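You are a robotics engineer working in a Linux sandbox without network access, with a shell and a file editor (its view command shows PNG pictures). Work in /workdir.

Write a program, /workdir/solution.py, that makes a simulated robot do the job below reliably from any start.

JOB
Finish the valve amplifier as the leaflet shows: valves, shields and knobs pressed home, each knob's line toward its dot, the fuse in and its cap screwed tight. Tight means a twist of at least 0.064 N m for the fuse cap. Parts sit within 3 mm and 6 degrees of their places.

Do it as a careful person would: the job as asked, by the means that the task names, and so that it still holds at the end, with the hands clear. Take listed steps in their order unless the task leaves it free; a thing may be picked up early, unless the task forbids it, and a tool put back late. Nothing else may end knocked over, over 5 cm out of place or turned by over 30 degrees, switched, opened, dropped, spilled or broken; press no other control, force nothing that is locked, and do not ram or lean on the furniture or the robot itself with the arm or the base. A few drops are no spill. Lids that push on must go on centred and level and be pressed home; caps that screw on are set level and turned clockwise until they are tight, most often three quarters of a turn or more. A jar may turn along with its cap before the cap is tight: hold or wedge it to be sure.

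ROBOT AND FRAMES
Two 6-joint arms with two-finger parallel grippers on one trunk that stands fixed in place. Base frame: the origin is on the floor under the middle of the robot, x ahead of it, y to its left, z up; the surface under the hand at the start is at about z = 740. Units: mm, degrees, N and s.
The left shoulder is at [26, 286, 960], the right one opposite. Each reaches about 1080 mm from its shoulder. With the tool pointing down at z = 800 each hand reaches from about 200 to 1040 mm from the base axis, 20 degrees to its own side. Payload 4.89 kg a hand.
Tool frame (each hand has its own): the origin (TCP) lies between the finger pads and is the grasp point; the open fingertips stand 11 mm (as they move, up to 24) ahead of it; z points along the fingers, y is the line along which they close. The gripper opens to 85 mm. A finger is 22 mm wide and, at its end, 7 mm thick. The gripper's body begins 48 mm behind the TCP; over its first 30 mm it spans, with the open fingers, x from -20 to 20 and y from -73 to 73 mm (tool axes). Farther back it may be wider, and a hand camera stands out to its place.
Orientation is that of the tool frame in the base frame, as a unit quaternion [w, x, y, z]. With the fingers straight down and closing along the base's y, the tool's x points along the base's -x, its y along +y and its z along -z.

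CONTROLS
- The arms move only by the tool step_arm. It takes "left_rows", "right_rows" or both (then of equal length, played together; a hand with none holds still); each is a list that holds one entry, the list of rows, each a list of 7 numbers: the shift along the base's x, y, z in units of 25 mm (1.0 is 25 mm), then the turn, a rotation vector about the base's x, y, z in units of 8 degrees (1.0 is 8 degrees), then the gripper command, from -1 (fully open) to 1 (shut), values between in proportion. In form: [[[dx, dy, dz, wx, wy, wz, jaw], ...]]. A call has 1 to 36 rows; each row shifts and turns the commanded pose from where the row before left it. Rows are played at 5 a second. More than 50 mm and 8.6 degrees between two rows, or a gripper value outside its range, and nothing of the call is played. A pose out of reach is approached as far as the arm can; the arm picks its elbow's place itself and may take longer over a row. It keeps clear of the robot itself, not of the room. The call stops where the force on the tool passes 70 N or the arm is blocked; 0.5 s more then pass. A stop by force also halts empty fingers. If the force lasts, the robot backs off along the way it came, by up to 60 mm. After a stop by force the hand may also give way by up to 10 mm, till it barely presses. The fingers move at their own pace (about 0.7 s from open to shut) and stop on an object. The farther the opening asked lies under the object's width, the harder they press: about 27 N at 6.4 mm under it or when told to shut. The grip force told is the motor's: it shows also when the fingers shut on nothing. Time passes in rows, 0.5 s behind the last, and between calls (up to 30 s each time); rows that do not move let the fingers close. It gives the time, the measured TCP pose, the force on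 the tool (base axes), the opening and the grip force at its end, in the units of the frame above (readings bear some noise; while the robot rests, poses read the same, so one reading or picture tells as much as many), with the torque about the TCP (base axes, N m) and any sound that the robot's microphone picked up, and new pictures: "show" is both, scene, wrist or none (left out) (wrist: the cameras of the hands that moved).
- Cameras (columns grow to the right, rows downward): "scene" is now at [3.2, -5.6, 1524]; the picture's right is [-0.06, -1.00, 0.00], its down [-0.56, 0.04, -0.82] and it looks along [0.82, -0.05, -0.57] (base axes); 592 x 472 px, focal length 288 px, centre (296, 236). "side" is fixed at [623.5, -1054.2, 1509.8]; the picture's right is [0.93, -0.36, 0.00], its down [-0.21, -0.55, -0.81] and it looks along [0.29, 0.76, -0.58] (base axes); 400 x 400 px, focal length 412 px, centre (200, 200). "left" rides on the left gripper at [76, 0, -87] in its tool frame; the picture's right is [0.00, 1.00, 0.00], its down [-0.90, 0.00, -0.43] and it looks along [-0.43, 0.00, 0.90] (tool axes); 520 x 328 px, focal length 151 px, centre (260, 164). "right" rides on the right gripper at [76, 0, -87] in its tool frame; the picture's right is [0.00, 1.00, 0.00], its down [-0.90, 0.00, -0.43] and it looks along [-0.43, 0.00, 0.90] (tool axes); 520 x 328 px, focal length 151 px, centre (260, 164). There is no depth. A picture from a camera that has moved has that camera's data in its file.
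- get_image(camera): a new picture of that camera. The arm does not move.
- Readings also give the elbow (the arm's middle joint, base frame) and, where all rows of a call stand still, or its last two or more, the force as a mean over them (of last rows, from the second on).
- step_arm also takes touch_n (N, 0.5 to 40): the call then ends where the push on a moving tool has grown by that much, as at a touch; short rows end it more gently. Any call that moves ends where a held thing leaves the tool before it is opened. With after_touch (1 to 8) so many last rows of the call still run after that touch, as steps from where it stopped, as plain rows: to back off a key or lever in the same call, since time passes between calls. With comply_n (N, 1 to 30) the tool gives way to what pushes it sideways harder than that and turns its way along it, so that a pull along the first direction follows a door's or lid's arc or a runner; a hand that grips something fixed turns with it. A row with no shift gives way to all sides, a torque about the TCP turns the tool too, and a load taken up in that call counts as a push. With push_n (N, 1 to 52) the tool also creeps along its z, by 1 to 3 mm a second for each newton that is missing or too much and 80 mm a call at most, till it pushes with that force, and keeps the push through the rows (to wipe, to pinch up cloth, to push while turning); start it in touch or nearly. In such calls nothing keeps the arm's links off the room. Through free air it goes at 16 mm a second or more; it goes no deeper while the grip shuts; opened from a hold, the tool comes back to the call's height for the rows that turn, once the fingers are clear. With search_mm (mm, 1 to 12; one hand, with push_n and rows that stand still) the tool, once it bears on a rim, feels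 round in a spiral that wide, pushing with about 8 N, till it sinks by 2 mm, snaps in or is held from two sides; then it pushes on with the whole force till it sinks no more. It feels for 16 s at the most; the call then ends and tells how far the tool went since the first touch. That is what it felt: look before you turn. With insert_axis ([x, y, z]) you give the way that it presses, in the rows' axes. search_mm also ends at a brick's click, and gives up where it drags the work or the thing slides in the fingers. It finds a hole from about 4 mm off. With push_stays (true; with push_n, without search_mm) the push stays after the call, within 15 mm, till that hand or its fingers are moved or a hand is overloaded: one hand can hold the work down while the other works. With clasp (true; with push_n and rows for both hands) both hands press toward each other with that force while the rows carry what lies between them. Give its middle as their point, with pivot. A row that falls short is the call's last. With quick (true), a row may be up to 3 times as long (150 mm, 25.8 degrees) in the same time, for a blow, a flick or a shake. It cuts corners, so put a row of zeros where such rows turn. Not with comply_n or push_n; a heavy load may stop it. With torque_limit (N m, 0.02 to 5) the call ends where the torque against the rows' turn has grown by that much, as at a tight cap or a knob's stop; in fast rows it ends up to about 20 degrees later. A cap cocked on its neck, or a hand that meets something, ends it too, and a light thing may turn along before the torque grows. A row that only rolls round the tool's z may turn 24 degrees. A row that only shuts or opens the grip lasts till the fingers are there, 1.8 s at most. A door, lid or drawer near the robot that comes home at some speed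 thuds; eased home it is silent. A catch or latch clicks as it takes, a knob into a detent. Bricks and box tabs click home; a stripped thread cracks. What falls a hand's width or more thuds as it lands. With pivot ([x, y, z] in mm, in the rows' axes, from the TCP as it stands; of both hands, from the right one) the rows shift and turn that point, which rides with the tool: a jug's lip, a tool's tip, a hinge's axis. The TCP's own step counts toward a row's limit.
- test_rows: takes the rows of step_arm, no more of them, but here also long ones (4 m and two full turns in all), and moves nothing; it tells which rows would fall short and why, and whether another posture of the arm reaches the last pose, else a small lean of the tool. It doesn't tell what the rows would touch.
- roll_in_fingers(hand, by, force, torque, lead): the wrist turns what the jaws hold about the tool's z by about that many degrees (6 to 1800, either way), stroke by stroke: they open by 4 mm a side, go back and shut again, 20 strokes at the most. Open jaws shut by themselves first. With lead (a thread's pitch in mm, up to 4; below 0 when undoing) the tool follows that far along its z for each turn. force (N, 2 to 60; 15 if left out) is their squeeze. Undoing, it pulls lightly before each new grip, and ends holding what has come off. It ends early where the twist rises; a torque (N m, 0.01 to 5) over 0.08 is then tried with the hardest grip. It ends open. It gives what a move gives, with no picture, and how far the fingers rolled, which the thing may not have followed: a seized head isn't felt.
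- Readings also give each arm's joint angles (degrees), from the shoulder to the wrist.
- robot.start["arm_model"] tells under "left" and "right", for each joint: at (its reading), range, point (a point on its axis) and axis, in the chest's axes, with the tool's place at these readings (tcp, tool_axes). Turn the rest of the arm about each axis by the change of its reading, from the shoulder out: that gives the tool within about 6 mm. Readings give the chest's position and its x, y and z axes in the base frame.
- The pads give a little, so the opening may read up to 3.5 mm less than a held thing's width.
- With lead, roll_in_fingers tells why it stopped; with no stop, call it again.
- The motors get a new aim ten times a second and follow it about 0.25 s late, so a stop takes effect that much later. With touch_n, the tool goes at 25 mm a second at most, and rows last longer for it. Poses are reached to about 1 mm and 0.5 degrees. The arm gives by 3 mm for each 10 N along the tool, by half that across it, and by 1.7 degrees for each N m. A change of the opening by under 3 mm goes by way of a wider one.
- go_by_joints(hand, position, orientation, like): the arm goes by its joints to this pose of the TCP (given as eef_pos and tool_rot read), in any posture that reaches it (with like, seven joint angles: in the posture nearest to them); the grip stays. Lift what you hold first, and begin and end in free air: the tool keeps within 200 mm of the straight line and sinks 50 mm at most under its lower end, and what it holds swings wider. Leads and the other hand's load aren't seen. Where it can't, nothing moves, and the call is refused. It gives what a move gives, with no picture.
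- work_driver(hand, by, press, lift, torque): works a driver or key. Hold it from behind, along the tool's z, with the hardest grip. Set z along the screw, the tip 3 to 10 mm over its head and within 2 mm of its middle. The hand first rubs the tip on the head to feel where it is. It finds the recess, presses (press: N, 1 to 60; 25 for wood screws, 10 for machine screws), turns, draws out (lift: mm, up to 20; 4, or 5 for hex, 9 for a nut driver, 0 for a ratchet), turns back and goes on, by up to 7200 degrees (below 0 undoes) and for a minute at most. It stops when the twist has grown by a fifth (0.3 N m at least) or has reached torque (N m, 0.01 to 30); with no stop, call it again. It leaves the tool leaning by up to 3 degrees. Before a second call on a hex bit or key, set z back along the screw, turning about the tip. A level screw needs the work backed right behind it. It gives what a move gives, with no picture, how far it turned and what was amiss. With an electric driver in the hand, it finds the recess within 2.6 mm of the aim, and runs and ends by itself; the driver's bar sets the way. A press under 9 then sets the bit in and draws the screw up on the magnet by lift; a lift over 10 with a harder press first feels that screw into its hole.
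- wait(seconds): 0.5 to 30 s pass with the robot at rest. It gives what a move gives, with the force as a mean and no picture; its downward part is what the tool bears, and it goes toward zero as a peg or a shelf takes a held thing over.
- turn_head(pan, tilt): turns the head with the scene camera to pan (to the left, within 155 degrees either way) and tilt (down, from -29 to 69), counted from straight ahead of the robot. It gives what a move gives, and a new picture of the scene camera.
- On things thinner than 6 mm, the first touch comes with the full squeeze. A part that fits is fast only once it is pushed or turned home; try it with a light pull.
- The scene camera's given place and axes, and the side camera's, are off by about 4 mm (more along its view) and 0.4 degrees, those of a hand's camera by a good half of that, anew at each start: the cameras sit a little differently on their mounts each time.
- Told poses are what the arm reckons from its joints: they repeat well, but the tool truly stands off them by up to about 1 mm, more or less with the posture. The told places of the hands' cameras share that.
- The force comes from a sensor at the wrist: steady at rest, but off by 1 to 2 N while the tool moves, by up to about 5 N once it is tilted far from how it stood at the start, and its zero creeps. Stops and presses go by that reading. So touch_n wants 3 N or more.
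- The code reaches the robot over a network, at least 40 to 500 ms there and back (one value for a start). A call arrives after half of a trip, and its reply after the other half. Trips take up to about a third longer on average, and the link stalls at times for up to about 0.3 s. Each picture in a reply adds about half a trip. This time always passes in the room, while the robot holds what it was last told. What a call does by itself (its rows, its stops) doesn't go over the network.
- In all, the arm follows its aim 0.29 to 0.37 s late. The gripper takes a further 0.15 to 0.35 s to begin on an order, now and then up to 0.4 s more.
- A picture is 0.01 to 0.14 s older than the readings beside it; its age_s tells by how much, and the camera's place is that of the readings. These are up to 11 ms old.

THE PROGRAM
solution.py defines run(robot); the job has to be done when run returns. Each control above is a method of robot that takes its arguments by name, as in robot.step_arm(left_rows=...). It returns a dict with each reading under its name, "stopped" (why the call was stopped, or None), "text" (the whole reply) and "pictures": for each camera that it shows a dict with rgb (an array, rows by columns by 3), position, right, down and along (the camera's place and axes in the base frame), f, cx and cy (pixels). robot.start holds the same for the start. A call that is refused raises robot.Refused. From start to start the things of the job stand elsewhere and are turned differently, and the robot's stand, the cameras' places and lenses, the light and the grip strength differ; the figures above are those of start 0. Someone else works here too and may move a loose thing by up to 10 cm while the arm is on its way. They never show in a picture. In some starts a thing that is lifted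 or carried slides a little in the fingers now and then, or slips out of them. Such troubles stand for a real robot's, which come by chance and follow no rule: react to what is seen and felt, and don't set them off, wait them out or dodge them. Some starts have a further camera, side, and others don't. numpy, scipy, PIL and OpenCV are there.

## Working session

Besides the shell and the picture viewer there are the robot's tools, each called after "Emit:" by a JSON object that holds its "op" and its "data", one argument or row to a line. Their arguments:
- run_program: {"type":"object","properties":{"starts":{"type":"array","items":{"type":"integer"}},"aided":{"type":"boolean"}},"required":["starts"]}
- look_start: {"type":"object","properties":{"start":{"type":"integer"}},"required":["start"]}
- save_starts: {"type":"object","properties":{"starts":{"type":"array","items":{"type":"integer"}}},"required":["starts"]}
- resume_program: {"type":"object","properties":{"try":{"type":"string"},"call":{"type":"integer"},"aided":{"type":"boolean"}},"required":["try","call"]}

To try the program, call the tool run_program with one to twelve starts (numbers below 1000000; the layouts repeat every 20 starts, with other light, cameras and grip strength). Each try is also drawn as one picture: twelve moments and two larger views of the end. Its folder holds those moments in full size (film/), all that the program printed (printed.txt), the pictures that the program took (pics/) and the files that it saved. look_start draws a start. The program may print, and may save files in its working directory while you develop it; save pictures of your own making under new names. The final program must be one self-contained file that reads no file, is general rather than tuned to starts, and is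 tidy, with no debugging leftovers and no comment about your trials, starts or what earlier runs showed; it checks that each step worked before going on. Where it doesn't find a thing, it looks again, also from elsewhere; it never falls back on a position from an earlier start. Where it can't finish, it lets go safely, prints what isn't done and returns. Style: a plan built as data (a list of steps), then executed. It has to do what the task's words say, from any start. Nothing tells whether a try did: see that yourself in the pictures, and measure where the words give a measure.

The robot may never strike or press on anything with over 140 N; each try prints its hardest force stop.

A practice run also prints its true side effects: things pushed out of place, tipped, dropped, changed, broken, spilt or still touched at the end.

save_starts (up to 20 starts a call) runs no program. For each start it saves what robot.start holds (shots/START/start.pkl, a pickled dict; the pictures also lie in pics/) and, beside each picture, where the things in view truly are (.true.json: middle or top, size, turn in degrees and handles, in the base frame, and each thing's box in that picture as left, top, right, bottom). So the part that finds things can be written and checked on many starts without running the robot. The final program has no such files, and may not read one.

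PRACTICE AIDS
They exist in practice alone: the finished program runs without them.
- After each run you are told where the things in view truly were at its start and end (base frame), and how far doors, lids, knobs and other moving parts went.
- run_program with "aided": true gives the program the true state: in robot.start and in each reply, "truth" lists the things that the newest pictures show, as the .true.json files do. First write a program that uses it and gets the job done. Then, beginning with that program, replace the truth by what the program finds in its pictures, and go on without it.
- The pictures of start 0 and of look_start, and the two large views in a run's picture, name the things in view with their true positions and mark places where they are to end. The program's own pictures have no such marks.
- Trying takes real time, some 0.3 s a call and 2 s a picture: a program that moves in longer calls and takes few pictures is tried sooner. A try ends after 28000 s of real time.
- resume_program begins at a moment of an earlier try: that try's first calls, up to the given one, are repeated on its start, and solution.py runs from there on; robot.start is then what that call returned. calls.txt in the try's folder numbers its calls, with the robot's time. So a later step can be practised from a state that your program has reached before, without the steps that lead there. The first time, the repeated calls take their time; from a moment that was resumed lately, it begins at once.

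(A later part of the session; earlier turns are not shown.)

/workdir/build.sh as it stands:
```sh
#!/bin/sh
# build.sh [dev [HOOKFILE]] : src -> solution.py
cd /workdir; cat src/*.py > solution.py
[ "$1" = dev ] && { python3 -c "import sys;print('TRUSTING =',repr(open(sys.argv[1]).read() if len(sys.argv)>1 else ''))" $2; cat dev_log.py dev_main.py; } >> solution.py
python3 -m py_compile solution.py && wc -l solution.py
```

```bash
cd /workdir && cat src/60_grips.py src/20_kit.py
```

```text
# ------------------------------------------------------------------------------ choosing grips

SPINS = range(0, 360, 15)
TRUNK_ROOM = 210.0    # the wrist is best kept this far ahead of the trunk's middle


class Move(NamedTuple):
    """One carry: the tool's pose in the part's frame, and where the part goes."""
    cost: float
    arm: Arm
    part: Part
    grip: Pose
    goal: Pose
    seat: Seat = None


def spun(degrees):
    return level((0, 0, 0), degrees)


def hold(kind, pitch, tip, bite):
    """The tool's pose in a part's frame, leaning by pitch from its axis. The fingers come down to
    height tip and, from the side, reach past the axis by bite. Past 90 degrees the top counts as the foot."""
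    if abs(pitch) > 90:
        return Pose(Z * kind.length, turn(Y * 180)) @ hold(kind, wrap(pitch + 180), tip, bite)
    sine, cosine = abs(np.sin(np.radians(pitch))), np.cos(np.radians(pitch))
    depth = min(12, (kind.length - tip) / 2) if abs(pitch) <= 30 else (bite - 11 * cosine) / sine
    R = turn(Y * pitch) @ DOWN
    return Pose(Z * (tip + 11 * sine + depth * cosine) + R[:, 2] * (depth - fingertip(kind.width)), R)


def holds(kind, pitches, anywhere=False):
    """Firm holds at these pitches, with the camera on either side, and how awkward each is. Those
    near an end, or with the fingertips alone, are for tight places."""
    found, bite = [], max(kind.width / 2 - 3, 1.5)
    for pitch in sorted({sign * pitch for pitch in pitches for sign in (1, -1)}):
        tips = kind.tips if abs(pitch) <= 30 else kind.waists
        tips += tuple(share * kind.length for share in (0.3, 0.66, 0.2, 0.12) if anywhere)
        for (rank, tip), shallow in itertools.product(enumerate(tips), range(1 + (anywhere and bite > 8))):
            grip = hold(kind, pitch, tip, 5 if shallow else bite)
            x, _, z = grip.local(np.outer(np.arange(kind.length), Z)).T
            if ((abs(x) < 11) & (z < fingertip(kind.width))).sum() >= min(7, kind.width // 2):
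                found.append((grip, abs(pitch) / 12 + 0.4 * rank + 8 * shallow))
    return found


def hover_over(part, pose):
    """The tool pose straight over a grip at which the fingers are clear of the part."""
    tips = pose.at(Z * fingertip(part.kind.width))[2] - 11 * abs(pose.R[2, 0])
    return pose.shifted(Z * max(part.summit + 18 - tips, 25))


class Scene:
    """The bench without one part, for trying grips on that part where it is or where it might go."""

    def __init__(self, bench, part, seat=None):
        self.kind, self.floors, self.obstacles = part.kind, bench.floors(), bench.obstacles(part, seat)

    def stance(self, arm, where, grip):
        """How awkward it is to come straight down to a grip on the part at a pose (inf if it can't be
        done), and how far the fingers open for it."""
        pose, part = where @ grip, Part(self.kind, where)
        hover = hover_over(part, pose)
        if pose.axis[2] > -0.45 or pose.p[1] * arm.side < -300:
            return np.inf, None
        postures = [arm.posture(pose), arm.posture(hover)]
        if None in postures or min(posture[1] for posture in postures) < 4:
            return np.inf, None
        roll, spare, links = postures[1]
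        cost = ((roll / 110) ** 2 + (roll / 150) ** 8 + 20 / (spare + 10) + max(-pose.p[1] * arm.side, 0) / 250
                + max(TRUNK_ROOM - links[1][0], 0) / 10)
        for slack, extra in ((12, 0), (7, 4), (4, 9)):
            opening = round(2 * self.kind.radius + slack)
            shape = arm.shape(pose, opening)
            gap = clearance(shape, self.obstacles)
            if gap > 2.5 and min(clearance(shape, self.floors), clearance(shape, part.solid) + 1) > 1.5:
                rises = np.linspace(0, hover.p[2] - pose.p[2], 5)[1:]
                gap = min(gap, clearance(np.vstack([shape + (0, 0, rise, 0) for rise in rises]), self.obstacles))
                if gap > 2.5:
                    return cost + extra + 24 / min(gap, 20), opening
        return np.inf, None

    def costs(self, arm, where, grip):
        """The cost for each workable spin of a grip round the part's axis. On a part that doesn't
        stand on an end the fingers close about level."""
        extras = dict.fromkeys(SPINS, 0) if abs(where.axis[2]) > 0.97 else {
            side + lean: abs(lean) / 4 for side in (0, 180) for lean in (0, -8, 8, -16, 16, -21, 21)}
        costs = {spin: extra + self.stance(arm, where @ spun(spin), grip)[0] for spin, extra in extras.items()}
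        return {spin: cost for spin, cost in costs.items() if cost < np.inf}


def cheapest(moves):
    return min(filter(None, moves), key=lambda move: move.cost, default=None)


def doubt(part, grip):
    """The extra cost of a part that was seen poorly or has been missed, the more so with a like grip."""
    angles = np.array([norm(turn_vector(R.T @ part.pose.R @ grip.R)) for R in part.tries])
    return 4 * (1 - part.trust) + 2 * len(part.tries) + 10 * np.exp(-(angles / 25) ** 2).sum()


def transfer(bench, arms, part, goals, grips, seat=None):
    """The best single carry of a part to the first workable one of some poses; None if there is none."""
    here, there, moves = Scene(bench, part), Scene(bench, part, seat), []
    picks = [(arm, grip, awkward, costs) for arm in arms for grip, awkward in grips
             if (costs := here.costs(arm, part.pose, grip))]
    for goal in goals if picks else ():
        for arm, grip, awkward, costs in picks:
            places = there.costs(arm, goal, grip)
            pairs = ([(spin, spin) for spin in costs if spin in places] if seat and seat.kind is KNOB
                     else itertools.product(costs, places))
            doubts = {spin: doubt(part, spun(spin) @ grip) for spin in costs}
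            moves += [Move(awkward + costs[pick] + doubts[pick] + places[place], arm, part,
                           spun(pick) @ grip, goal @ spun(place - pick), seat) for pick, place in pairs]
        if moves:
            return cheapest(moves)
    return None


def seating(bench, arms, part, seat):
    """The best carry of an upright part to its seat, with the tool as little tilted as will do."""
    best = None
    for pitch in (0, 15, 30)[:{CAP: 1, FUSE: 2}.get(part.kind, 3) * part.upright]:
        best = cheapest([best, transfer(bench, arms, part, [bench.seat_pose(seat)], holds(part.kind, [pitch]), seat)])
        if best and best.cost < 11:
            break
    return best


def free_spots(bench, part, count=6):
    """Flat, open and bare places, the handiest first."""
    solids, spots = bench.obstacles(part), []
    for point, clutter in zip(bench.mat.at(SPOTS), bench.clutter):
        floors = {bench.floor_z(point + offset) for offset in ring(0, 0, 0, 35, 8)[:, :3]}
        point[2] = max(floors)
        room = gaps(point + Z * 5, solids).min()
        if len(floors) == 1 and room > 45:
            spots.append((norm(point[:2] - (600, part.middle[1] / 3)) - 3 * min(room, 110) + 600 * clutter, point))
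    chosen = []
    for _, point in sorted(spots, key=lambda spot: spot[0]):
        if len(chosen) < count and all(norm(point - other) > 70 for other in chosen):
            chosen.append(point)
    return chosen


def laid(kind, spot, direction):
    """The pose of a part that lies on a spot."""
    along, radii = kind.rests
    axis = turn(Z * direction) @ unit(np.array([along[1] - along[0], 0, radii[1] - radii[0]]))
    middle = spot + Z * radii.mean()
    return lying(middle - axis * kind.length / 2, middle + axis * kind.length / 2)


def standing_up(bench, arms, part, spots):
    """The best carry that stands a part on a free spot."""
    for pitches in ([0, 15, 30], [45, 60]) if part.tilt < 50 else ([45, 52, 60],):
        if move := transfer(bench, arms, part, [level(spot) for spot in spots], holds(part.kind, pitches)):
            return move
    return None


def laying_down(bench, arms, part, spots):
    """The best carry that lays a part on a free spot, in a direction from which it can be stood up."""
    def handy(pose):
        rest = replace(bench, parts=[other for other in bench.parts if other is not part])
        return standing_up(rest, arms, Part(part.kind, pose), spots[:2])

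    poses = (laid(part.kind, spot, direction) for spot in spots[:3] for direction in (0, 180, 90, -90))
    grips = holds(part.kind, (45, 60, 75, 90, 105, 120, 135), anywhere=True)
    return transfer(bench, arms, part, filter(handy, poses), grips)


def to_free_spot(bench, arms, part):
    spots = free_spots(bench, part)
    return standing_up(bench, arms, part, spots) or laying_down(bench, arms, part, spots)


def unblocking(bench, arms, part, seat):
    """A carry of the nearest loose part that keeps the hand from another part, or from its seat."""
    others = sorted((other for other in bench.loose() if other is not part),
                    key=lambda other: gaps([part.middle, bench.seat_pose(seat).p], other.solid).min())
    for count, other in enumerate(others[:6], 1):
        cleared = replace(bench, parts=[p for p in bench.parts if p not in others[:count]])
        if seating(cleared, arms, part, seat) or (not part.upright and to_free_spot(cleared, arms, part)):
            return to_free_spot(bench, arms, other)
    return None


def next_move(bench, arms, seat):
    """The next carry toward filling a seat: straight there, else to a free spot, else of a part in the way."""
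    parts = sorted(bench.loose(seat.kind), key=lambda part: len(part.tries) - part.trust)
    if not parts:
        raise Trouble(f"no {seat.kind.name} was found")
    strays = [part for part in bench.loose() if gaps(bench.seat_pose(seat).at(Z * 20), part.solid)[0] < 25]
    move = None if strays else cheapest(seating(bench, arms, part, seat) for part in parts)
    move = move or cheapest(to_free_spot(bench, arms, part) for part in strays or parts)
    for part in parts:
        move = move or unblocking(bench, arms, part, seat)
    if move is None:
        raise Trouble(f"no {seat.kind.name} can be gripped")
    return move


def rescue(bench, arms):
    """A carry that takes a part away from where the fitted ones would hem it in; None if there is no such part."""
    for part in bench.loose():
        before = SEATS[:max(i for i, seat in enumerate(SEATS) if seat.kind is part.kind)]
        later = replace(bench, parts=[part] + [Part(seat.kind, bench.seat_pose(seat), seat) for seat in before])
        if norm(part.middle - bench.chassis.p) < 280:
            then = to_free_spot(later, arms, part)
            now = to_free_spot(replace(bench, parts=[part]), arms, part)
            if now and (then is None or then.cost > now.cost + 4) and (move := to_free_spot(bench, arms, part)):
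                return move
    return None


def top_grip(bench, arms, part, twists=(0,)):
    """The best arm and grip for turning a fitted part through these twists."""
    scene = Scene(bench, part, part.seat)
    move = cheapest(Move(awkward + doubt(part, spun(spin) @ grip)
                         + max(scene.stance(arm, part.pose @ spun(spin + twist), grip)[0] for twist in twists),
                         arm, part, spun(spin) @ grip, part.pose)
                    for arm in arms for grip, awkward in holds(part.kind, [0]) for spin in SPINS)
    if move.cost == np.inf:
        raise Trouble(f"there is no room to grip the {part.seat.name}")
    return move


# ----------------------------------------------------------------------------------- the kit


class Kind(NamedTuple):
    """A sort of part: a body of revolution whose axis runs from its foot to its top."""
    name: str
    count: int
    length: float
    radius: float
    width: float          # where the fingers hold it
    tips: tuple           # heights over the foot for the fingertips in a grip from the top
    waists: tuple         # ... and in a grip from the side
    entry: float          # height of the foot over the plate where it first meets its seat
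    home: float           # ... and where it is pressed home
    push: float
    sunk: float = 0.0     # how deep it stands in the rack
    searches: tuple = (4, 6, 8)   # how widely each try feels round for the seat; a wide one tilts a tall part

    @property
    def rests(self):
        """The two places along its axis on which it lies, and its radius there."""
        return np.array([0.12, 0.88]) * self.length, np.array([self.radius, self.width / 2])

    @property
    def shape(self):
        """Balls that cover it."""
        r = min(self.radius, self.length / 2)
        rims = np.vstack([ring(0, 0, z, self.radius, 8)[:, :3] for z in (0, self.length)])
        return np.vstack([balls(Z * r, Z * (self.length - r), r), np.c_[rims, np.zeros(len(rims))]])


POWER = Kind("power valve", 2, 100, 16, 30, (62, 72), (40, 56), 11.5, 0, 26, searches=(0, 3, 7))
RECTIFIER = Kind("rectifier valve", 1, 80, 16, 30, (44, 54), (34, 44), 11.5, 0, 26, searches=(0, 3, 7))
SMALL = Kind("small valve", 3, 58.5, 10.5, 21, (28, 35), (22, 28), 18, 0.5, 22, sunk=7)
SHIELD = Kind("valve shield", 3, 63.5, 14.5, 28.5, (30, 42), (22, 32), 58, 3.3, 18)
KNOB = Kind("control knob", 4, 19, 13, 21, (5.5, 8), (3.5,), 14, 2, 18)
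CAP = Kind("fuse cap", 1, 25, 11.5, 23, (8, 12), (5,), 31.5, 15, 8)
FUSE = Kind("fuse", 1, 32, 3.2, 6.4, (21,), (7,), 23, -0.5, 8, sunk=13)
KINDS = (POWER, RECTIFIER, SMALL, SHIELD, KNOB, CAP, FUSE)


class Seat(NamedTuple):
    """A place on the chassis' plate: x to the right and y to the back of its middle."""
    name: str
    kind: Kind
    x: float
    y: float

    def shares(self, other):
        return other is not None and (self.x, self.y) == (other.x, other.y)


OCTAL_SEATS = (Seat("left power valve", POWER, -62, 58), Seat("right power valve", POWER, 0, 58),
               Seat("rectifier", RECTIFIER, 62, 58))
SMALL_SEATS = tuple(Seat(f"valve V{i + 1}", SMALL, -115 + 60 * i, -8) for i in range(3))
SHIELD_SEATS = tuple(Seat(f"shield V{i + 1}", SHIELD, -115 + 60 * i, -8) for i in range(3))
FUSE_SEAT = Seat("fuse", FUSE, 85, -8)
CAP_SEAT = Seat("fuse cap", CAP, 85, -8)
KNOB_SEATS = tuple(Seat(f"{name} knob", KNOB, -120 + 65 * i, -64)
                   for i, name in enumerate(("gain", "bass", "treble", "level")))
SEATS = (*OCTAL_SEATS, *SMALL_SEATS, *SHIELD_SEATS, FUSE_SEAT, CAP_SEAT, *KNOB_SEATS)

TABLE_Z = 740.0
MAT_HEIGHT, RACK_HEIGHT, PLATE_HEIGHT = 9.0, 17.0, 45.0
CAP_PITCH, CAP_TORQUE, CAP_TIGHT_FOOT = 1.5, 0.11, 11.0


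def line(a, b, step=8):
    """Points and tangents along a straight edge."""
    a, b = np.array(a, float), np.array(b, float)
    points = np.linspace(a, b, int(norm(b - a) / step) + 2)
    return np.c_[points, np.tile(unit(b - a), (len(points), 1))]


def ring(x, y, z, radius, count=12):
    """Points and tangents round a level circle."""
    a = np.arange(count) * 2 * np.pi / count
    return np.c_[x + radius * np.cos(a), y + radius * np.sin(a), 0 * a + z, -np.sin(a), np.cos(a), 0 * a]


def outline(*corners, step=12):
    return np.vstack([line(a, b, step) for a, b in zip(corners, corners[1:] + corners[:1])])


def rectangle(x, y):
    return outline((-x, -y, 0), (x, -y, 0), (x, y, 0), (-x, y, 0))


# The dark front panel's border and its four dots; the lighter side is on the left of each edge.
PLATE_EDGES = np.vstack(
    [line((-155, -41, 0), (155, -41, 0)), line((150, -90.7, 0), (-150, -90.7, 0)),
     line((-160.9, -82, 0), (-160.9, -46, 0), 5), line((160.9, -46, 0), (160.9, -82, 0), 5)]
    + [ring(seat.x, -46, 0, 2.5, 8) for seat in KNOB_SEATS])
RACK_EDGES = rectangle(55, 115)
MAT_EDGES = rectangle(400, 165)
LEAFLET_SLOPE = 27.0
LEAFLET_EDGES = outline((-210, 0, 1), (210, 0, 1), (210, 134, 264), (-210, 134, 264))
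LEAFLET_SIDES = LEAFLET_EDGES[LEAFLET_EDGES[:, 3] == 0]

# How the chassis and the rack look from above: (left, front, right, back) patches, each with its
# lightness and blueness, painted in this order.
PLATE_LOOK = (((-185, -115, 185, 115), (0.4, 0.5)), ((-165, -95, 165, 95), (0.85, -0.2)),
              ((-161, -91, 161, -41), (0.15, 0)), ((-162, 28, -102, 95), (0.1, 0)),
              ((102, 28, 162, 95), (0.1, 0)),
              *(((seat.x - 16, 42, seat.x + 16, 74), (0.2, 0)) for seat in OCTAL_SEATS))
RACK_LOOK = (((-75, -135, 75, 135), (0.4, 0.5)), ((-55, -115, 55, 115), (0.65, -0.6)))

# Where on the mat, or just in front of it, a part may be set down.
SPOTS = np.array([(x, y, 0.0) for x in range(-370, 371, 30) for y in range(-250, 100, 30)])


@dataclass(eq=False)
class Part:
    kind: Kind
    pose: Pose            # origin at the foot, z toward the top; a knob's line points along y
    seat: Seat = None
    tries: tuple = ()     # the tool's orientation in each try to grip it since it was last put down
    trust: float = 1.0    # how well the pictures showed it, from 0 to 1

    @property
    def ends(self):
        return self.pose.at([0 * Z, Z * self.kind.length])

    @property
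    def middle(self):
        return self.ends.mean(0)

    @property
    def tilt(self):
        return angle_between(self.pose.axis, Z)

    @property
    def upright(self):
        return self.tilt < 0.5

    @property
    def summit(self):
        """The height of its highest point."""
        return self.ends[:, 2].max() + self.kind.radius * np.sin(np.radians(self.tilt))

    @property
    def solid(self):
        return rod(self.pose, self.kind.length, self.kind.radius)


@dataclass
class Bench:
    """Where things are. Each frame has its origin in the middle of the thing's top face; the
    leaflet's is in the middle of its foot."""
    chassis: Pose
    mat: Pose
    leaflet: Pose
    rack: Pose
    parts: list = field(default_factory=list)
    clutter: np.ndarray = field(default_factory=lambda: np.zeros(len(SPOTS)))

    def slabs(self):
        """Table, mat, rack and chassis, each as its frame and half its length and width."""
        return ((self.mat.shifted(-Z * MAT_HEIGHT), 2000, 2000), (self.mat, 400, 165), (self.rack, 55, 115),
                (self.chassis, 165, 95))

    def floors(self):
        """The surfaces that parts rest on; fingers may come close to these."""
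        return np.array([box(frame, (-x, -y, -300), (x, y, 0)) for frame, x, y in self.slabs()])

    def floor_z(self, point):
        return max(frame.p[2] for frame, *half in self.slabs() if (abs(frame.local(point)[:2]) <= half).all())

    def on_table(self, point):
        x, y, _ = self.mat.local(point)
        return abs(x) < 600 and -430 < y < 370 and point[2] > self.floor_z(point)

    def rest_z(self, kind, point):
        """The height of the foot of a part that stands at a point."""
        floor = self.floor_z(point)
        return floor - kind.sunk * (floor == self.rack.p[2])

    def obstacles(self, without=None, seat=None):
        """All that the arm must keep well off, but for one part and one seat's own fittings. The
        room on both sides of the table counts as furnished."""
        sheet = self.leaflet @ Pose(np.zeros(3), turn(-X * LEAFLET_SLOPE))
        solids = [box(frame, (-x, -y, -300), (x, y, -4)) for frame, x, y in self.slabs()[2:]]
        solids += [box(sheet, (-211, -4, 0), (211, 8, 300)),
                   box(self.leaflet, (-211, 0, 0), (211, 195, 4)),
                   box(self.leaflet, (-211, 60, 0), (211, 195, 120)),
                   box(self.chassis, (-162, 27, 0), (-101, 89, 57)),
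                   box(self.chassis, (101, 27, 0), (162, 89, 57)),
                   box(self.mat, (735, -1000, -700), (1500, 1000, 235)),
                   box(self.mat, (-1500, -1000, -700), (-735, 1000, 235))]
        fittings = ((OCTAL_SEATS, 11.5, 18), (SMALL_SEATS, 18, 14), ((FUSE_SEAT,), 23, 9), (KNOB_SEATS, 14, 5))
        solids += [rod(self.chassis @ level((s.x, s.y, 0)), height, radius)
                   for seats, height, radius in fittings for s in seats if not s.shares(seat)]
        return np.array(solids + [part.solid for part in self.parts
                                  if part is not without and not (part.seat and part.seat.shares(seat))])

    def seat_pose(self, seat):
        return self.chassis @ level((seat.x, seat.y, seat.kind.home))

    def place_chassis(self, pose):
        """Notes where the chassis is, with all that has been fitted to it."""
        for part in self.parts:
            if part.seat:
                part.pose = pose @ self.chassis.inverse() @ part.pose
        self.chassis = pose

    def loose(self, kind=None):
        return [part for part in self.parts if part.seat is None and kind in (None, part.kind)]

    def fitted(self, seat):
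        return next((part for part in self.parts if part.seat == seat), None)
```

```bash
cd /workdir && cat src/70_setup.py src/30_arm.py
```

```text
# --------------------------------------------------------------------------- getting to know the bench


def find_rack(mat, views):
    yaws = mat.yaw + np.arange(-90, 90, 5)
    return match_look(views, RACK_LOOK, mat.p[2] + RACK_HEIGHT, yaws, mat.p[:2] - 560, mat.p[:2] + 560)[0]


def find_leaflet(mat, views):
    """The leaflet stands along the mat's back edge, where the views show both of its sides best."""
    def shown(pose):
        return sum(view.find_edges(moved_edges(pose, LEAFLET_SIDES), 1.5)[2].sum() for view in views)

    places = [mat @ level((x, 181, -MAT_HEIGHT)) for x in sorted(range(-90, 91, 3), key=abs)]
    return max(places, key=shown)


class Workplace:
    """Both arms and what is known of the bench: moving about and looking."""

    def __init__(self, robot):
        self.robot = robot
        self.arms = [Arm(robot, "left"), Arm(robot, "right")]
        self.bench = None
        self.scan_offsets = itertools.cycle([(0, 0, 285), (-85, 90, 255), (60, -90, 255), (-130, -120, 300)])

    def move_both(self, paths, look=True):
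        """Moves both arms at once, and takes a picture with each if asked."""
        length = max(map(len, paths)) + 1
        paths = [(path or [arm.pose]) for arm, path in zip(self.arms, paths)]
        paths = [path + path[-1:] * (length - len(path)) for path in paths]
        for first in range(0, length, 36):
            rows = {f"{arm.name}_rows": [arm.rows(path[first:first + 36])] for arm, path in zip(self.arms, paths)}
            reply = self.robot.step_arm(**rows, show="wrist" if look and first + 36 >= length else "none")
            for arm, path in zip(self.arms, paths):
                arm.reply = reply
                arm.pose = arm.measured() if reply["stopped"] else path[first:first + 36][-1]
            if reply["stopped"]:
                raise Trouble(f"the arms didn't get through ({reply['stopped']})")
        return [View(reply["pictures"][arm.name], arm) for arm in self.arms
                if arm.name in reply["pictures"]] if look else []

    def other(self, arm):
        return self.arms[arm is self.arms[0]]

    def park(self, arm):
        goal = Pose(np.array([440.0, 550.0 * arm.side, 1080.0]), DOWN)
        if norm(arm.pose.p - goal.p) > 5:
            arm.move(route(self.bench, arm, goal))

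    def go(self, arm, goal, look=False):
        """Takes one arm to a pose, with the other one out of its way."""
        other = self.other(arm)
        if min((pose.p[1] - other.pose.p[1]) * arm.side for pose in (arm.pose, goal)) < 430:
            self.park(other)
        return arm.move(route(self.bench, arm, goal), look)

    def look(self, arm, goal, z):
        """Goes to a pose, takes a picture and marks the parts in it, which are at about height z."""
        view = self.go(arm, goal, look=True)
        view.marks = detect(view, z)
        return view

    def find_bench(self):
        """Finds the chassis and the rack from high up. The mat and the leaflet lie behind the chassis."""
        self.move_both([between(arm.pose, Pose(np.r_[arm.pose.p[:2], 1100], DOWN)) for arm in self.arms], False)
        views = []
        for stations in (((620, 190), (790, 190)), ((800, 450), (520, 450), (500, 190))):
            for x, y in stations:
                views += self.move_both([between(arm.pose, Pose(np.array([x, y * arm.side, 1100.0]), DOWN))
                                         for arm in self.arms])
            chassis, score = match_look(views, PLATE_LOOK, TABLE_Z + MAT_HEIGHT + PLATE_HEIGHT, range(0, 360, 5))
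            if score > 0.6:
                break
        else:
            raise Trouble("the chassis wasn't found")
        chassis, _ = fit_edges(views, PLATE_EDGES, chassis)
        mat = chassis @ level((0, 30, -PLATE_HEIGHT))
        self.bench = Bench(chassis, mat, find_leaflet(mat, views), find_rack(mat, views))

    def calibrate(self, arm):
        """Measures how the camera sits on the hand, from turned and leaning views of the plate."""
        bench, views = self.bench, []
        for yaw, lean, aside in ((-80, 0 * X, 0), (0, 24 * X, 50), (0, -20 * Y, 0), (0, -24 * X, -50), (80, 0 * X, 0)):
            target = bench.chassis.at((0, -50, 0)) + Y * (40 * arm.side + aside)
            pose = viewpoint(bench, arm, target + turn(lean) @ Z * 195, yaws=[yaw], leans=[lean])
            if pose:
                views.append(self.go(arm, pose, look=True))
        chassis, share = fit_edges(views, PLATE_EDGES, bench.chassis, (12, 8, 5, 3, 2, 1.5), mount_of=arm)
        if share < 0.75:
            arm.mount = np.zeros(6)
            raise Trouble(f"the {arm.name} camera couldn't be calibrated")
        bench.chassis = chassis

    def scan(self):
        """Pictures of the whole bench, taken by both hands side by side, from other places each time."""
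        bench, views = self.bench, []
        middle = bench.mat.p + next(self.scan_offsets)
        for arm in self.arms:
            self.go(arm, viewpoint(bench, arm, middle + (-215, 280 * arm.side - 180, 0), yaws=[0]) or arm.pose)
            arm.opening = FULL_OPENING
        for row, x in enumerate((-215, -45, 125)):
            for y in (-180, 0, 180)[::-1 if row % 2 else 1]:
                goals = [viewpoint(bench, arm, middle + (x, y + 280 * arm.side, 0), yaws=[0]) for arm in self.arms]
                views += self.move_both([route(bench, arm, goal) if goal else [arm.pose]
                                         for arm, goal in zip(self.arms, goals)])
        for view in views:
            view.marks = detect(view, bench.mat.p[2] + 25)
        return views

    def refit_chassis(self, views, reaches=(4, 2.5, 1.5)):
        """Measures the chassis' place anew if the views show it well. Returns how well they did."""
        bench = self.bench
        pose, share = fit_edges(views, PLATE_EDGES, bench.chassis, reaches, solids=bench.obstacles())
        if share > 0.65:
            bench.place_chassis(pose)
        return share

    def refit_bench(self, views):
        bench = self.bench
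        if self.refit_chassis(views) < 0.4:
            found, score = match_look(views, PLATE_LOOK, bench.chassis.p[2], range(0, 360, 5))
            if score > 0.5:
                bench.place_chassis(found)
                self.refit_chassis(views, (8, 5, 3, 2, 1.5))
        bench.rack = find_rack(bench.mat, views)
        bench.leaflet = find_leaflet(bench.mat, views)
        for name, edges in (("mat", MAT_EDGES), ("rack", RACK_EDGES), ("leaflet", LEAFLET_EDGES)):
            pose, share = fit_edges(views, edges, getattr(bench, name), (6, 3, 1.5))
            if share > 0.3:
                setattr(bench, name, pose)

    def survey(self):
        """Finds everything on the bench; looks again from elsewhere while parts are missing."""
        bench, views = self.bench, []
        for _ in range(2):
            views += self.scan()
            self.refit_bench(views)
            bench.clutter = [clutter_at(views, np.r_[spot[:2], bench.floor_z(spot)]) for spot in bench.mat.at(SPOTS)]
            update_parts(bench, views)
            for part in bench.loose():
                if part in bench.parts and (not part.upright or part.trust < 0.4):
                    self.inspect(self.arms[int(part.middle[1] < 0)], part)
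            if all(sum(part.kind is kind for part in bench.parts) >= kind.count for kind in KINDS):
                return

    def views_of(self, arm, part, z, offsets):
        """Pictures of a part with the camera at height z and at these level offsets from it. The other
        arm takes them if this one gets none."""
        views = []
        for hand in (arm, self.other(arm)):
            for offset in sorted(offsets, key=lambda offset: offset @ (part.middle - hand.pose.p)):
                if pose := viewpoint(self.bench, hand, np.r_[part.middle[:2], z] + offset, part):
                    with suppress(NoWay):
                        views.append(self.look(hand, pose, part.middle[2]))
            if views:
                break
        return views

    def inspect(self, arm, part):
        """Measures a loose part and its neighbours anew: from over the tallest things, and then, if it
        doesn't stand, closely and from both ends."""
        views = self.views_of(arm, part, CROSSING_Z + 117, (-55 * Y, 55 * Y))
        if not views:
            return views
        update_parts(self.bench, views, part)
        if part in self.bench.parts and not part.upright:
            along = np.cross(part.pose.R[:, 1], Z) * (130 - part.kind.length / 2)
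            views += self.views_of(arm, part, part.summit + 135, (-along, 0 * X, along))
            update_parts(self.bench, views, part)
        return views


# ---------------------------------------------------------------------------------- the arms

FULL_OPENING = 85.0
TOUCH_N = 4.0


def fingertip(opening):
    """How far the fingertips stand ahead of the TCP."""
    return np.sqrt(57.15 ** 2 - (opening / 2 - 5) ** 2) - 32


@lru_cache(None)
def hand_shape(opening):
    """Balls that cover the gripper, its camera and its flange, in the tool frame."""
    half, tip = opening / 2, fingertip(opening)
    shape = [balls((0, -12, -67), (0, 12, -67), 20), balls((0, -26, -90), (0, 26, -90), 19),
             balls((0, 0, -132), (0, 0, -250), 44), balls((-42, -6, -97), (-42, 6, -97), 19),
             balls((81, -12, -99), (81, 12, -99), 20), balls((40, 0, -120), (70, 0, -106), 12)]
    for side in (-1, 1):
        shape += [[(x, side * (half + out), tip - back, 0)] for x in (-11, -4, 4, 11)
                  for out, back in ((0, 0), (7.5, 0), (12, 7), (13, 17), (13, 27), (0, 12), (0, 24))]
        for x in (-9, 9):
            shape.append(balls((x, side * (half + 7), tip - 45), (x, side * 13, -77), 10))
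            shape.append(balls((x / 2, side * (half + 22), tip - 49), (x / 2, side * (56 + opening / 11), -78), 10))
    return np.vstack(shape)


def between(a, b, mm=45.0, degrees=8.3, twist=None):
    """Poses from a (left out) to b in even steps. The tool swings the short way and rolls by twist."""
    lean = turn_vector(swing(a.axis, b.axis))
    if twist is None:
        twist = roll_between(a, b)
    count = int(max(norm(b.p - a.p) / mm, np.hypot(norm(lean), twist) * 1.02 / degrees)) + 1
    return [Pose(a.p + t * (b.p - a.p), turn(lean * t) @ a.R @ turn(Z * twist * t))
            for t in np.arange(1, count + 1) / count]


def roll_between(a, b):
    return heading((swing(a.axis, b.axis) @ a.R).T @ b.R[:, 0])


class Load(NamedTuple):
    """A held part and the tool's pose in its frame."""
    part: Part
    grip: Pose

    @property
    def shape(self):
        return carried(self.grip.inverse(), self.part.kind.shape)


class Arm:
    """One arm: its commanded pose, its kinematics and its camera's mounting error."""

    def __init__(self, robot, name):
        self.robot, self.name, self.side = robot, name, 1 if name == "left" else -1
        self.reply = robot.start
        self.pose = self.measured()
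        self.opening = FULL_OPENING
        self.mount = np.zeros(6)
        self.load = None
        model = robot.start["arm_model"][name]
        points, axis = np.array(model["point"]), np.array(model["axis"][1])
        flat = points - np.outer(points @ axis, axis)
        self.base = points[0] + robot.start["chest position"]
        self.upper, self.fore, self.knuckle = norm(np.diff(flat[[1, 3, 4, 6]], axis=0), axis=1)
        self.offset = (points[6] - points[0]) @ axis
        self.hand = norm(points[6] - model["tcp"]) + 100
        self.knuckle = np.sqrt(self.knuckle ** 2 - 100 ** 2)

    def reading(self, what):
        return self.reply[f"{self.name}_{what}"]

    def measured(self):
        w, x, y, z = self.reading("tool_rot")
        return Pose(np.array(self.reading("eef_pos")), Rotation.from_quat([x, y, z, w]).as_matrix())

    def posture(self, pose):
        """The last joint's angle, the reach left to spare and the links' points; None if out of reach."""
        wrist = pose.p - self.hand * pose.axis
        span = np.hypot(*(wrist - self.base)[:2])
        if span < 300:
            return None
        bearing = np.radians(heading(wrist - self.base)) - np.arcsin(self.offset / span)
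        across = np.array([-np.sin(bearing), np.cos(bearing), 0])
        out = unit(np.cross(pose.axis, across))
        roll = heading(-out @ pose.R)
        corner = wrist - self.knuckle * out
        end = corner - self.offset * across
        reach = norm(end - self.base)
        spare = self.upper + self.fore - 8 - reach
        if spare < 0 or abs(roll) > 171 or abs(pose.axis @ across) > 0.9:
            return None
        along = (end - self.base) / reach
        ahead = (reach ** 2 + self.upper ** 2 - self.fore ** 2) / (2 * reach)
        elbow = self.base + ahead * along + np.sqrt(self.upper ** 2 - ahead ** 2) * np.cross(along, across)
        return roll, spare, (wrist, corner, end, elbow)

    def shape(self, pose, opening):
        """Balls that cover the whole arm at a pose; None if it is out of reach."""
        posture = self.posture(pose)
        if posture is None:
            return None
        wrist, corner, end, elbow = posture[2]
        aside = corner - end
        return np.vstack([carried(pose, hand_shape(round(opening))), balls(wrist, corner + 0.2 * (corner - wrist), 52),
                          balls(corner, end - 0.15 * aside, 52), balls(end, elbow, 50),
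                          balls(elbow, elbow + aside, 58), balls(elbow + aside, self.base + aside, 54)])

    def rows(self, poses):
        jaw = float(np.clip(1 - 2 * self.opening / FULL_OPENING, -1, 1))
        return [[*((b.p - a.p) / 25).tolist(), *(turn_vector(b.R @ a.R.T) / 8).tolist(), jaw]
                for a, b in zip([self.pose] + poses, poses)]

    def play(self, poses, show="none", **options):
        """Moves through the poses, one a row. Returns why the call was stopped, or None."""
        for first in range(0, len(poses), 36):
            some, last = poses[first:first + 36], first + 36 >= len(poses)
            self.reply = self.robot.step_arm(**{f"{self.name}_rows": [self.rows(some)]},
                                             show=show if last else "none", **options)
            self.pose = self.measured() if self.reply["stopped"] or "push_n" in options else some[-1]
            if self.reply["stopped"]:
                return self.reply["stopped"]
        return None

    def view(self):
        return View(self.reply["pictures"][self.name], self)

    def move(self, poses, look=False):
        """A move through free air, with a picture at its end if asked."""
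        for _ in range(2):
            stopped = self.play(poses + poses[-1:], show="wrist" if look else "none")
            self.check_load()
            miss = norm(self.measured().p - poses[-1].p)
            if stopped or miss < 2.5:
                break
            self.pose = self.measured()
            if miss > 25:
                break
            poses = between(self.pose, poses[-1], 15)
        if stopped or miss > 10:
            raise Trouble(f"the {self.name} arm didn't get through ({stopped or 'it fell short'})")
        return self.view() if look else None

    def rise_to(self, z):
        self.move(between(self.pose, self.pose.shifted(Z * max(z - self.pose.p[2], 0)), 22))

    def lower_to(self, goal, slow=6.0):
        """Goes down to a pose, the last mm slowly, and stops at a touch. Returns the height left."""
        near = goal.shifted(Z * np.clip(self.pose.p[2] - goal.p[2], 0, slow))
        poses = between(self.pose, near, 4) + between(near, goal, 1.5) + [goal]
        if self.play(poses, touch_n=TOUCH_N) is None:
            return 0.0
        return self.pose.p[2] - goal.p[2]

    def set_opening(self, opening):
        """Sets the fingers and waits till they rest. Returns the opening that they reached."""
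        self.opening = opening
        for _ in range(4):
            before = self.reading("opening")
            self.play([self.pose] * 2)
            if abs(self.reading("opening") - opening) < 1.5 or (
                    abs(self.reading("opening") - before) < 0.3 and self.reading("finger_force") > 5):
                break
        return self.reading("opening")

    def holds(self, kind):
        return kind.width - 3.6 < self.reading("opening") < 2 * kind.radius + 2

    def check_load(self):
        if self.load and self.reading("opening") < self.load.part.kind.width / 2:
            raise Trouble(f"the {self.load.part.kind.name} slipped out of the fingers")

    def heard(self, sound):
        return any(line.startswith("heard") and sound in line for line in self.reply["text"].splitlines())
```

```bash
cd /workdir && ./build.sh && cat tools/notes.sh && cat tools/at.py && cat hook_drop.py && cat dev_main.py | head -120
```

```text
2487 solution.py
#!/bin/sh
# notes.sh RUN FROM TO : condensed notes
awk -v a=$2 -v b=$3 '$1>=a && $1<=b' runs/$1/notes.txt | grep -v -e "refit_chassis -> share [01].[089]" -e "let_go ->" -e "pick_up -> True" -e "confirm evid" | sed -e 's/np.float64//g' -e 's/  */ /g' -e 's/stopped in row \([0-9]*\) ([a-z]* hand): the force on the tool changed by as much.*/TOUCH row \1/' | cut -c1-${4:-150}
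"""at.py RUN FROM TO x y z [NET] : crops with marks of the views between two calls, and the parts found there"""
_n=__name__; __name__='x'
exec(open('/workdir/tools/show_marks.py').read())
run,a,b=sys.argv[1],int(sys.argv[2]),int(sys.argv[3]); c=np.array(sys.argv[4:7],float)
if len(sys.argv)>7:
    P=pickle.load(open(sys.argv[7],'rb')); weights=lambda: {n:(P[n],P[n+'_b']) for n in LAYERS}
log,ex=load(run); ls=[l for l in log if a<=l['call']<=b]; st=ls[0]['state']
arms={n:FakeArm(n,m) for n,m in st['mounts'].items()}
SEATN={s.name:s for s in SEATS}
def bench_of(st):
    b=Bench(**{k:Pose(*v) for k,v in st['bench'].items()})
    b.parts=[Part(KINDS[k],Pose(*p),SEATN.get(s),trust=t) for k,p,s,h,t in st['parts']]; return b
bench=bench_of(st)
vs=[view_of(l,arms) for l in ls]
for v in vs: v.marks=detect(v,c[2])
parts=[p for p in find_parts(bench,vs) if norm(p.middle-c)<150]
for p in parts: print(p.kind.name,p.middle.round(1),round(p.tilt),round(heading(p.pose.axis)),round(p.trust,2))
print('known',[(p.kind.name,p.middle.round().tolist(),round(p.tilt),round(p.trust,2)) for p in bench.parts if norm(p.middle-c)<150])
print('truth',[(t['name'],t['centre'],t['tilt'],t['yaw']) for t in ls[-1]['truth'] or [] if norm(np.subtract(t['centre'],c))<150])
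sheet(crops(vs,c,half=100,S=330,parts=parts)[:12],4)
global _pick, _rng, _drops
_pick, _rng, _drops = Fitter.pick_up, np.random.default_rng(int(abs(robot.start['left_eef_pos'][0] * 1000 + robot.start['pictures']['left']['rgb'].sum()))), []
def pick_up(self, move, views):
    if not _pick(self, move, views): return False
    arm, kind = move.arm, move.part.kind
    if len(_drops) < 5 and _drops.count(kind) < 2 and _rng.random() < {KNOB: .35, CAP: .6, FUSE: .6, SHIELD: .25}.get(kind, .1):
        _drops.append(kind); way = unit((self.bench.chassis.p - arm.pose.p) * (1, 1, 0)) @ turn(Z * _rng.uniform(-50, 50))
        goal = arm.pose.shifted(Z * _rng.uniform(5, 25) + way * _rng.uniform(25, 60)); poses = between(arm.pose, goal, 8)
        if path_room(self.bench, arm, arm.pose, poses) < 5: poses = [arm.pose] * 4
        self.robot.note('DROP', kind.name, arm.pose.p); arm.opening = kind.width + 12; arm.play(poses + poses[-1:] * 3)
        arm.rise_to(arm.pose.p[2] + 30) if False else None
        self.bench.parts.remove(move.part); arm.load = None
        raise Trouble('DROP ' + kind.name)
    return True
Fitter.pick_up = pick_up
HEAD={(975,177):-3,(931,211):-1,(547,-157):179,(770,209):-90,(568,268):178,(571,-222):-179,(658,-400):97,(494,398):184,(755,-357):-88,(734,-460):-88,(835,-286):-12,(941,-295):0,
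(505,89):181,(547,-149):180,(712,-446):-88,(748,116):-89,(820,341):52,(881,223):-1,(788,-428):-105,(639,450):92,(954,-230):2,(934,-165):-5,(480,-167):178,(677,-357):-69}
_run = run
def _err(robot, part):
    c = [t for t in robot.truth or [] if BYNAME.get(t['name']) is part.kind]
    if not c: return 'no truth'
    t = min(c, key=lambda t: norm(t['centre'] - part.middle))
    return 'err %s tilt %.0f/%.0f' % ((part.middle - t['centre']).round(1), part.tilt, t['tilt']) + (' yaw %.1f' % wrap(part.pose.yaw - t['yaw']) if part.kind is KNOB and part.upright else '')
def _wrap(robot, name, before=None, after=None, tag=True):
    f = getattr(Fitter, name)
    def g(self, *a, **k):
        robot.f = self; old = robot.tag
        if tag: robot.tag = name
        if before: robot.note(name, *before(self, *a))
        try:
            r = f(self, *a, **k)
        except Exception as e:
            robot.note(name, 'RAISED', repr(e)); raise
        finally: robot.tag = old
        if after: robot.note(name, '->', *after(self, r, *a))
        return r
    setattr(Fitter, name, g)
def _mv(m): return (m.arm.name, m.part.kind.name, m.part.middle, 'tilt', m.part.tilt, 'pitch', angle_between(-m.grip.axis, Z), 'cost', m.cost, m.seat.name if m.seat else m.goal.p)
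def run(robot):
    robot = Logged(robot); t0 = _time.time()
    _wrap(robot, 'find_bench'); _wrap(robot, 'scan'); _wrap(robot, 'calibrate', after=lambda s, r, a: (a.name, a.mount.round(2), s.bench.chassis.p, s.bench.chassis.yaw))
    _wrap(robot, 'survey', after=lambda s, r: (len(s.bench.parts), [(p.kind.name, p.middle.round().tolist(), round(p.tilt), round(p.trust, 2)) for p in s.bench.loose() if p.trust < .45 or not p.upright], s.bench.leaflet.p))
    _wrap(robot, 'inspect', after=lambda s, r, a, p: (p.kind.name, p in s.bench.parts, 'trust', round(p.trust, 2), _err(robot, p)))
    _wrap(robot, 'pick_up', before=lambda s, m, v: _mv(m), after=lambda s, r, m, v: (r, m.arm.reading('opening')))
    _wrap(robot, 'close_on', before=lambda s, a, p, g: (_err(robot, p), 'open', a.opening), after=lambda s, r, a, p, g: (r, a.reading('opening')), tag=False)
    _wrap(robot, 'set_down'); _wrap(robot, 'insert'); _wrap(robot, 'screw_tight'); _wrap(robot, 'press_top', before=lambda s, p: (p.kind.name, _err(robot, p)), after=lambda s, r, p: ()); _wrap(robot, 'free_hands', before=lambda s: ())
    _wrap(robot, 'point_at_dot', after=lambda s, r, seat: (_err(robot, s.bench.fitted(seat)), wrap(s.bench.fitted(seat).pose.yaw - s.bench.chassis.yaw)))
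    _wrap(robot, 'press', after=lambda s, r, a, *x: (r, 'foot', s.bench.chassis.local((a.pose @ a.load.grip.inverse()).p)), tag=False)
    _wrap(robot, 'let_go', after=lambda s, r, *x: ())
    _wrap(robot, 'refit_chassis', after=lambda s, r, *x: ('share', round(r, 2), s.bench.chassis.p, round(s.bench.chassis.yaw, 2)), tag=False)
    if TRUSTING: exec(TRUSTING, globals(), dict(robot=robot))
    try: _run(robot)
    except Exception: robot.note(traceback.format_exc()); print(traceback.format_exc()[-600:])
    finally:
        robot.save(); print('t %.0f calls %d pics %d real %.0f' % (robot.t, robot.n, len(robot.log), _time.time() - t0))
```

```bash
cd /workdir && grep -n -i "fuse" runs/020_start134/notes.txt | cut -c1-220 | head -70; cat runs/020_start134/printed.txt | tail -20
```

```text
141:319 774 inspect -> fuse True trust 0.8 err [-1.1 -0.5 -0.4] tilt 0/0
142:319 774 pick_up left fuse [636.9 294.5 768.6] tilt 0.0 pitch 0.0 cost 4.4 fuse
146:325 785 DROP fuse [636.7 294.6 827.7]
149:347 843 inspect -> fuse True trust 0.2 err [-0.4 -0.2 -0.1] tilt 89/90
150:347 843 survey -> 15 [('fuse', [627.0, 301.0, 769.0], 89, np.float64(0.19))] [923.6  44.9 743.5]
151:349 848 inspect -> fuse True trust 0.4 err [ 9.6 -7.2 -0.5] tilt 0/90
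152:349 848 pick_up left fuse [636.6 293.8 768.5] tilt 0.0 pitch 0.0 cost 6.0 fuse
154:352 855 inspect -> fuse True trust 0.4 err [ 9.5 -7.6 -0.5] tilt 0/90
155:352 855 pick_up left fuse [636.5 293.4 768.5] tilt 0.0 pitch 0.0 cost 8.4 fuse
159:360 872 inspect -> fuse True trust 0.4 err [ 9.2 -7.5 -0.5] tilt 0/90
160:360 872 pick_up left fuse [636.2 293.5 768.5] tilt 0.0 pitch 0.0 cost 10.4 fuse
164:371 901 inspect -> fuse True trust 0.3 err [ 0.3 -0.8 -0.3] tilt 89/90
165:371 901 pick_up left fuse [627.3 300.2 768.7] tilt 88.9 pitch 45.0 cost 19.0 [519.8  99.2 738.3]
169:377 914 pick_up RAISED Trouble('the fuse slipped out of the fingers')
172:397 957 inspect -> fuse True trust 0.5 err [ 9.2 -6.9 -0.4] tilt 0/90
174:399 961 inspect -> fuse True trust 0.5 err [ 9.1 -7.  -0.4] tilt 0/90
175:399 961 pick_up left fuse [638.1 295.  768.6] tilt 0.0 pitch 0.0 cost 5.8 fuse
177:402 967 inspect -> fuse True trust 0.5 err [ 9.2 -7.4 -0.4] tilt 0/90
178:402 967 pick_up left fuse [638.2 294.6 768.6] tilt 0.0 pitch 0.0 cost 7.8 fuse
182:410 985 inspect -> fuse True trust 0.6 err [ 9.3 -7.3 -0.4] tilt 0/90
183:410 985 pick_up left fuse [638.3 294.7 768.6] tilt 0.0 pitch 0.0 cost 9.8 fuse
187:419 1005 inspect -> fuse True trust 0.5 err [ 8.8 -7.  -0.4] tilt 0/90
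188:419 1005 pick_up left fuse [637.8 295.  768.6] tilt 0.0 pitch 0.0 cost 13.0 fuse
192:427 1026 inspect -> fuse True trust 0.5 err [ 8.5 -7.7 -0.4] tilt 0/90
193:427 1026 pick_up left fuse [637.5 294.3 768.6] tilt 0.0 pitch 0.0 cost 15.0 fuse
197:435 1044 inspect -> fuse True trust 0.5 err [ 8.3 -7.4 -0.4] tilt 0/90
198:435 1044 pick_up left fuse [637.3 294.6 768.6] tilt 0.0 pitch 0.0 cost 18.7 fuse
202:444 1069 inspect -> fuse True trust 0.5 err [ 8.5 -7.7 -0.4] tilt 0/90
203:444 1069 pick_up left fuse [637.5 294.3 768.6] tilt 0.0 pitch 0.0 cost 21.1 fuse
207:452 1088 inspect -> fuse True trust 0.5 err [ 9.1 -7.5 -0.4] tilt 0/90
208:452 1088 pick_up left fuse [638.1 294.5 768.6] tilt 0.0 pitch 15.0 cost 24.2 fuse
212:474 1143 inspect -> fuse True trust 0.5 err [ 8.3 -7.9 -0.4] tilt 0/90
214:476 1147 inspect -> fuse True trust 0.5 err [ 8.6 -7.6 -0.4] tilt 0/90
215:476 1147 pick_up left fuse [637.6 294.4 768.6] tilt 0.0 pitch 15.0 cost 26.1 fuse
217:479 1155 inspect -> fuse True trust 0.4 err [ 8.9 -7.4 -0.4] tilt 0/90
218:479 1155 pick_up left fuse [637.9 294.6 768.6] tilt 0.0 pitch 15.0 cost 32.0 fuse
222:487 1173 inspect -> fuse True trust 0.6 err [ 9.2 -7.1 -0.4] tilt 0/90
223:487 1173 pick_up left fuse [638.2 294.9 768.6] tilt 0.0 pitch 15.0 cost 33.5 fuse
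227:495 1190 inspect -> fuse True trust 0.5 err [ 9.2 -7.5 -0.4] tilt 0/90
228:495 1190 pick_up left fuse [638.2 294.5 768.6] tilt 0.0 pitch 15.0 cost 36.4 fuse
230:498 1201 inspect -> fuse True trust 0.4 err [ 8.5 -7.6 -0.4] tilt 0/90
231:498 1201 pick_up left fuse [637.5 294.4 768.6] tilt 0.0 pitch 15.0 cost 38.5 fuse
235:507 1226 inspect -> fuse True trust 0.5 err [ 9.  -8.1 -0.4] tilt 0/90
236:507 1226 pick_up right fuse [638.  293.9 768.6] tilt 0.0 pitch 15.0 cost 40.3 fuse
240:517 1257 inspect -> fuse True trust 0.5 err [ 9.  -7.1 -0.4] tilt 0/90
241:517 1257 pick_up left fuse [638.  294.9 768.6] tilt 0.0 pitch 15.0 cost 44.0 fuse
243:520 1270 inspect -> fuse True trust 0.5 err [ 8.8 -7.1 -0.4] tilt 0/90
244:520 1270 pick_up left fuse [637.8 294.9 768.6] tilt 0.0 pitch 15.0 cost 46.1 fuse
250:547 1342 inspect -> fuse False trust 0.3 no truth
252:563 1388 inspect -> fuse False trust 0.2 err [-33.2 220.5  -9.2] tilt 13/90
256:587 1438 inspect -> fuse True trust 0.6 err [ 8.5 -7.9 -0.4] tilt 0/90
Couldn't fit the rectifier: DROP rectifier valve.
Couldn't fit the valve V1: DROP small valve.
Couldn't fit the shield V1: DROP valve shield.
Couldn't fit the shield V2: DROP valve shield.
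Couldn't fit the shield V2: the valve shield slipped out of the fingers.
Couldn't fit the fuse: DROP fuse.
Couldn't fit the fuse: the fuse slipped out of the fingers.
Couldn't fit the fuse: the fuse couldn't be picked up.
Couldn't fit the fuse: the fuse couldn't be picked up.
Couldn't fit the fuse: no fuse was found.
Not done: fit the fuse; fit the fuse cap; screw the fuse cap tight; fit the gain knob; turn the gain knob to its dot; fit the bass knob; turn the bass knob to its dot; fit the treble knob; turn the treble knob to its dot; fit the level knob; turn the level knob to its dot; take the hands clear
t 1445 calls 589 pics 387 real 2190
```

```bash
cd /workdir && python3 tools/at.py 020_start134 398 402 630 298 769 2>&1 | cut -c1-600; sed -n 164,171p runs/020_start134/notes.txt | cut -c1-250; grep -n -i "fuse" runs/020_start127/notes.txt | cut -c1-200 | head -40
```

```text
Traceback (most recent call last):
  File "/workdir/tools/at.py", line 7, in <module>
    log,ex=load(run); ls=[l for l in log if a<=l['call']<=b]; st=ls[0]['state']
           ~~~~^^^^^
  File "<string>", line 7, in load
FileNotFoundError: [Errno 2] No such file or directory: '020_start134/log.pkl'
371 901 inspect -> fuse True trust 0.3 err [ 0.3 -0.8 -0.3] tilt 89/90
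371 901 pick_up left fuse [627.3 300.2 768.7] tilt 88.9 pitch 45.0 cost 19.0 [519.8  99.2 738.3]
372 906 close_on err [ 0.3 -0.8 -0.3] tilt 89/90 open 18
376 913 close_on -> True 5.6
377 914     step_arm ['stopped in row 3 (left hand): the held thing left the tool; the commanded pose is now the measured one']
377 914 pick_up RAISED Trouble('the fuse slipped out of the fingers')
377 914 free_hands
395 946 refit_chassis -> share 0.9 [709.   29.4 792.5] -89.9
151:340 908 inspect -> fuse True trust 0.8 err [ 0.2 -0.5  0.3] tilt 0/0
152:340 908 pick_up left fuse [688.2 344.5 769.3] tilt 0.0 pitch 0.0 cost 4.3 fuse
156:346 920 DROP fuse [687.8 344.5 828.5]
159:368 980 inspect -> fuse True trust 0.4 err [-5.4 -6.3  0.2] tilt 91/90
160:368 980 survey -> 15 [('fuse', [682.0, 353.0, 769.0], 91, np.float64(0.42))] [977.5  67.8 739.1]
161:373 995 inspect -> fuse True trust 0.3 err [-0.3  0.6  0.4] tilt 90/90
162:373 995 pick_up left fuse [686.7 359.6 769.4] tilt 90.4 pitch 45.0 cost 12.5 [540.4 119.3 738.9]
167:380 1010 set_down RAISED Trouble('the fuse slipped out of the fingers')
170:404 1074 inspect -> fuse True trust 0.2 err [-1.4 -0.8 -0.1] tilt 90/91
171:404 1074 survey -> 15 [('fuse', [743.0, 374.0, 769.0], 90, np.float64(0.21))] [977.4  68.8 738.9]
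172:409 1087 inspect -> fuse True trust 0.3 err [ 0.1 -0.3 -0.4] tilt 89/91
173:409 1087 pick_up left fuse [744.1 374.7 768.6] tilt 88.6 pitch 45.0 cost 12.2 [570.4 119.5 738.8]
177:417 1107 inspect -> fuse True trust 0.2 err [9.  0.3 1.7] tilt 0/144
178:417 1107 pick_up left fuse [750.  376.3 768.7] tilt 0.0 pitch 0.0 cost 8.7 fuse
188:435 1176 press_top fuse err [  4.8  -3.6 -42.3] tilt 0/151
189:441 1189 press_top RAISED Trouble('the fuse stands -13 mm off its height')
190:441 1189 insert RAISED Trouble('the fuse stands -13 mm off its height')
194:474 1278 inspect -> fuse False trust 0.1 err [-20.9 356.5 -26.9] tilt 0/90
198:498 1332 inspect -> fuse False trust 0.2 err [-20.5 357.1 -26.9] tilt 0/90
200:512 1372 inspect -> fuse False trust 0.2 err [-20.8 357.3 -27. ] tilt 0/90
```

View /workdir/v/a.png

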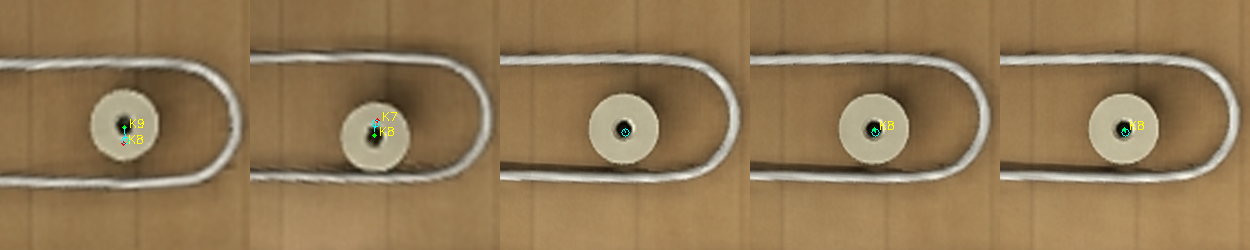

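```bash
cd /workdir && python3 tools/at.py runs/020_start134 396 402 630 298 769 2>&1 | cut -c1-600
```

```text
fuse [637.8 294.2 768.6] 0 0 0.42
fuse [631.2 299.9 768.7] 90 129 0.18
control knob [644.6 154.6 804.4] 19 96 0.15
known [('fuse', [636.0, 295.0, 769.0], 0, np.float64(0.21))]
truth [('amplifier fuse', [629.0, 302.0, 769.0], 90, -140.0), ('valve rack', [735.0, 295.0, 757.0], 0, -90.0)]
```

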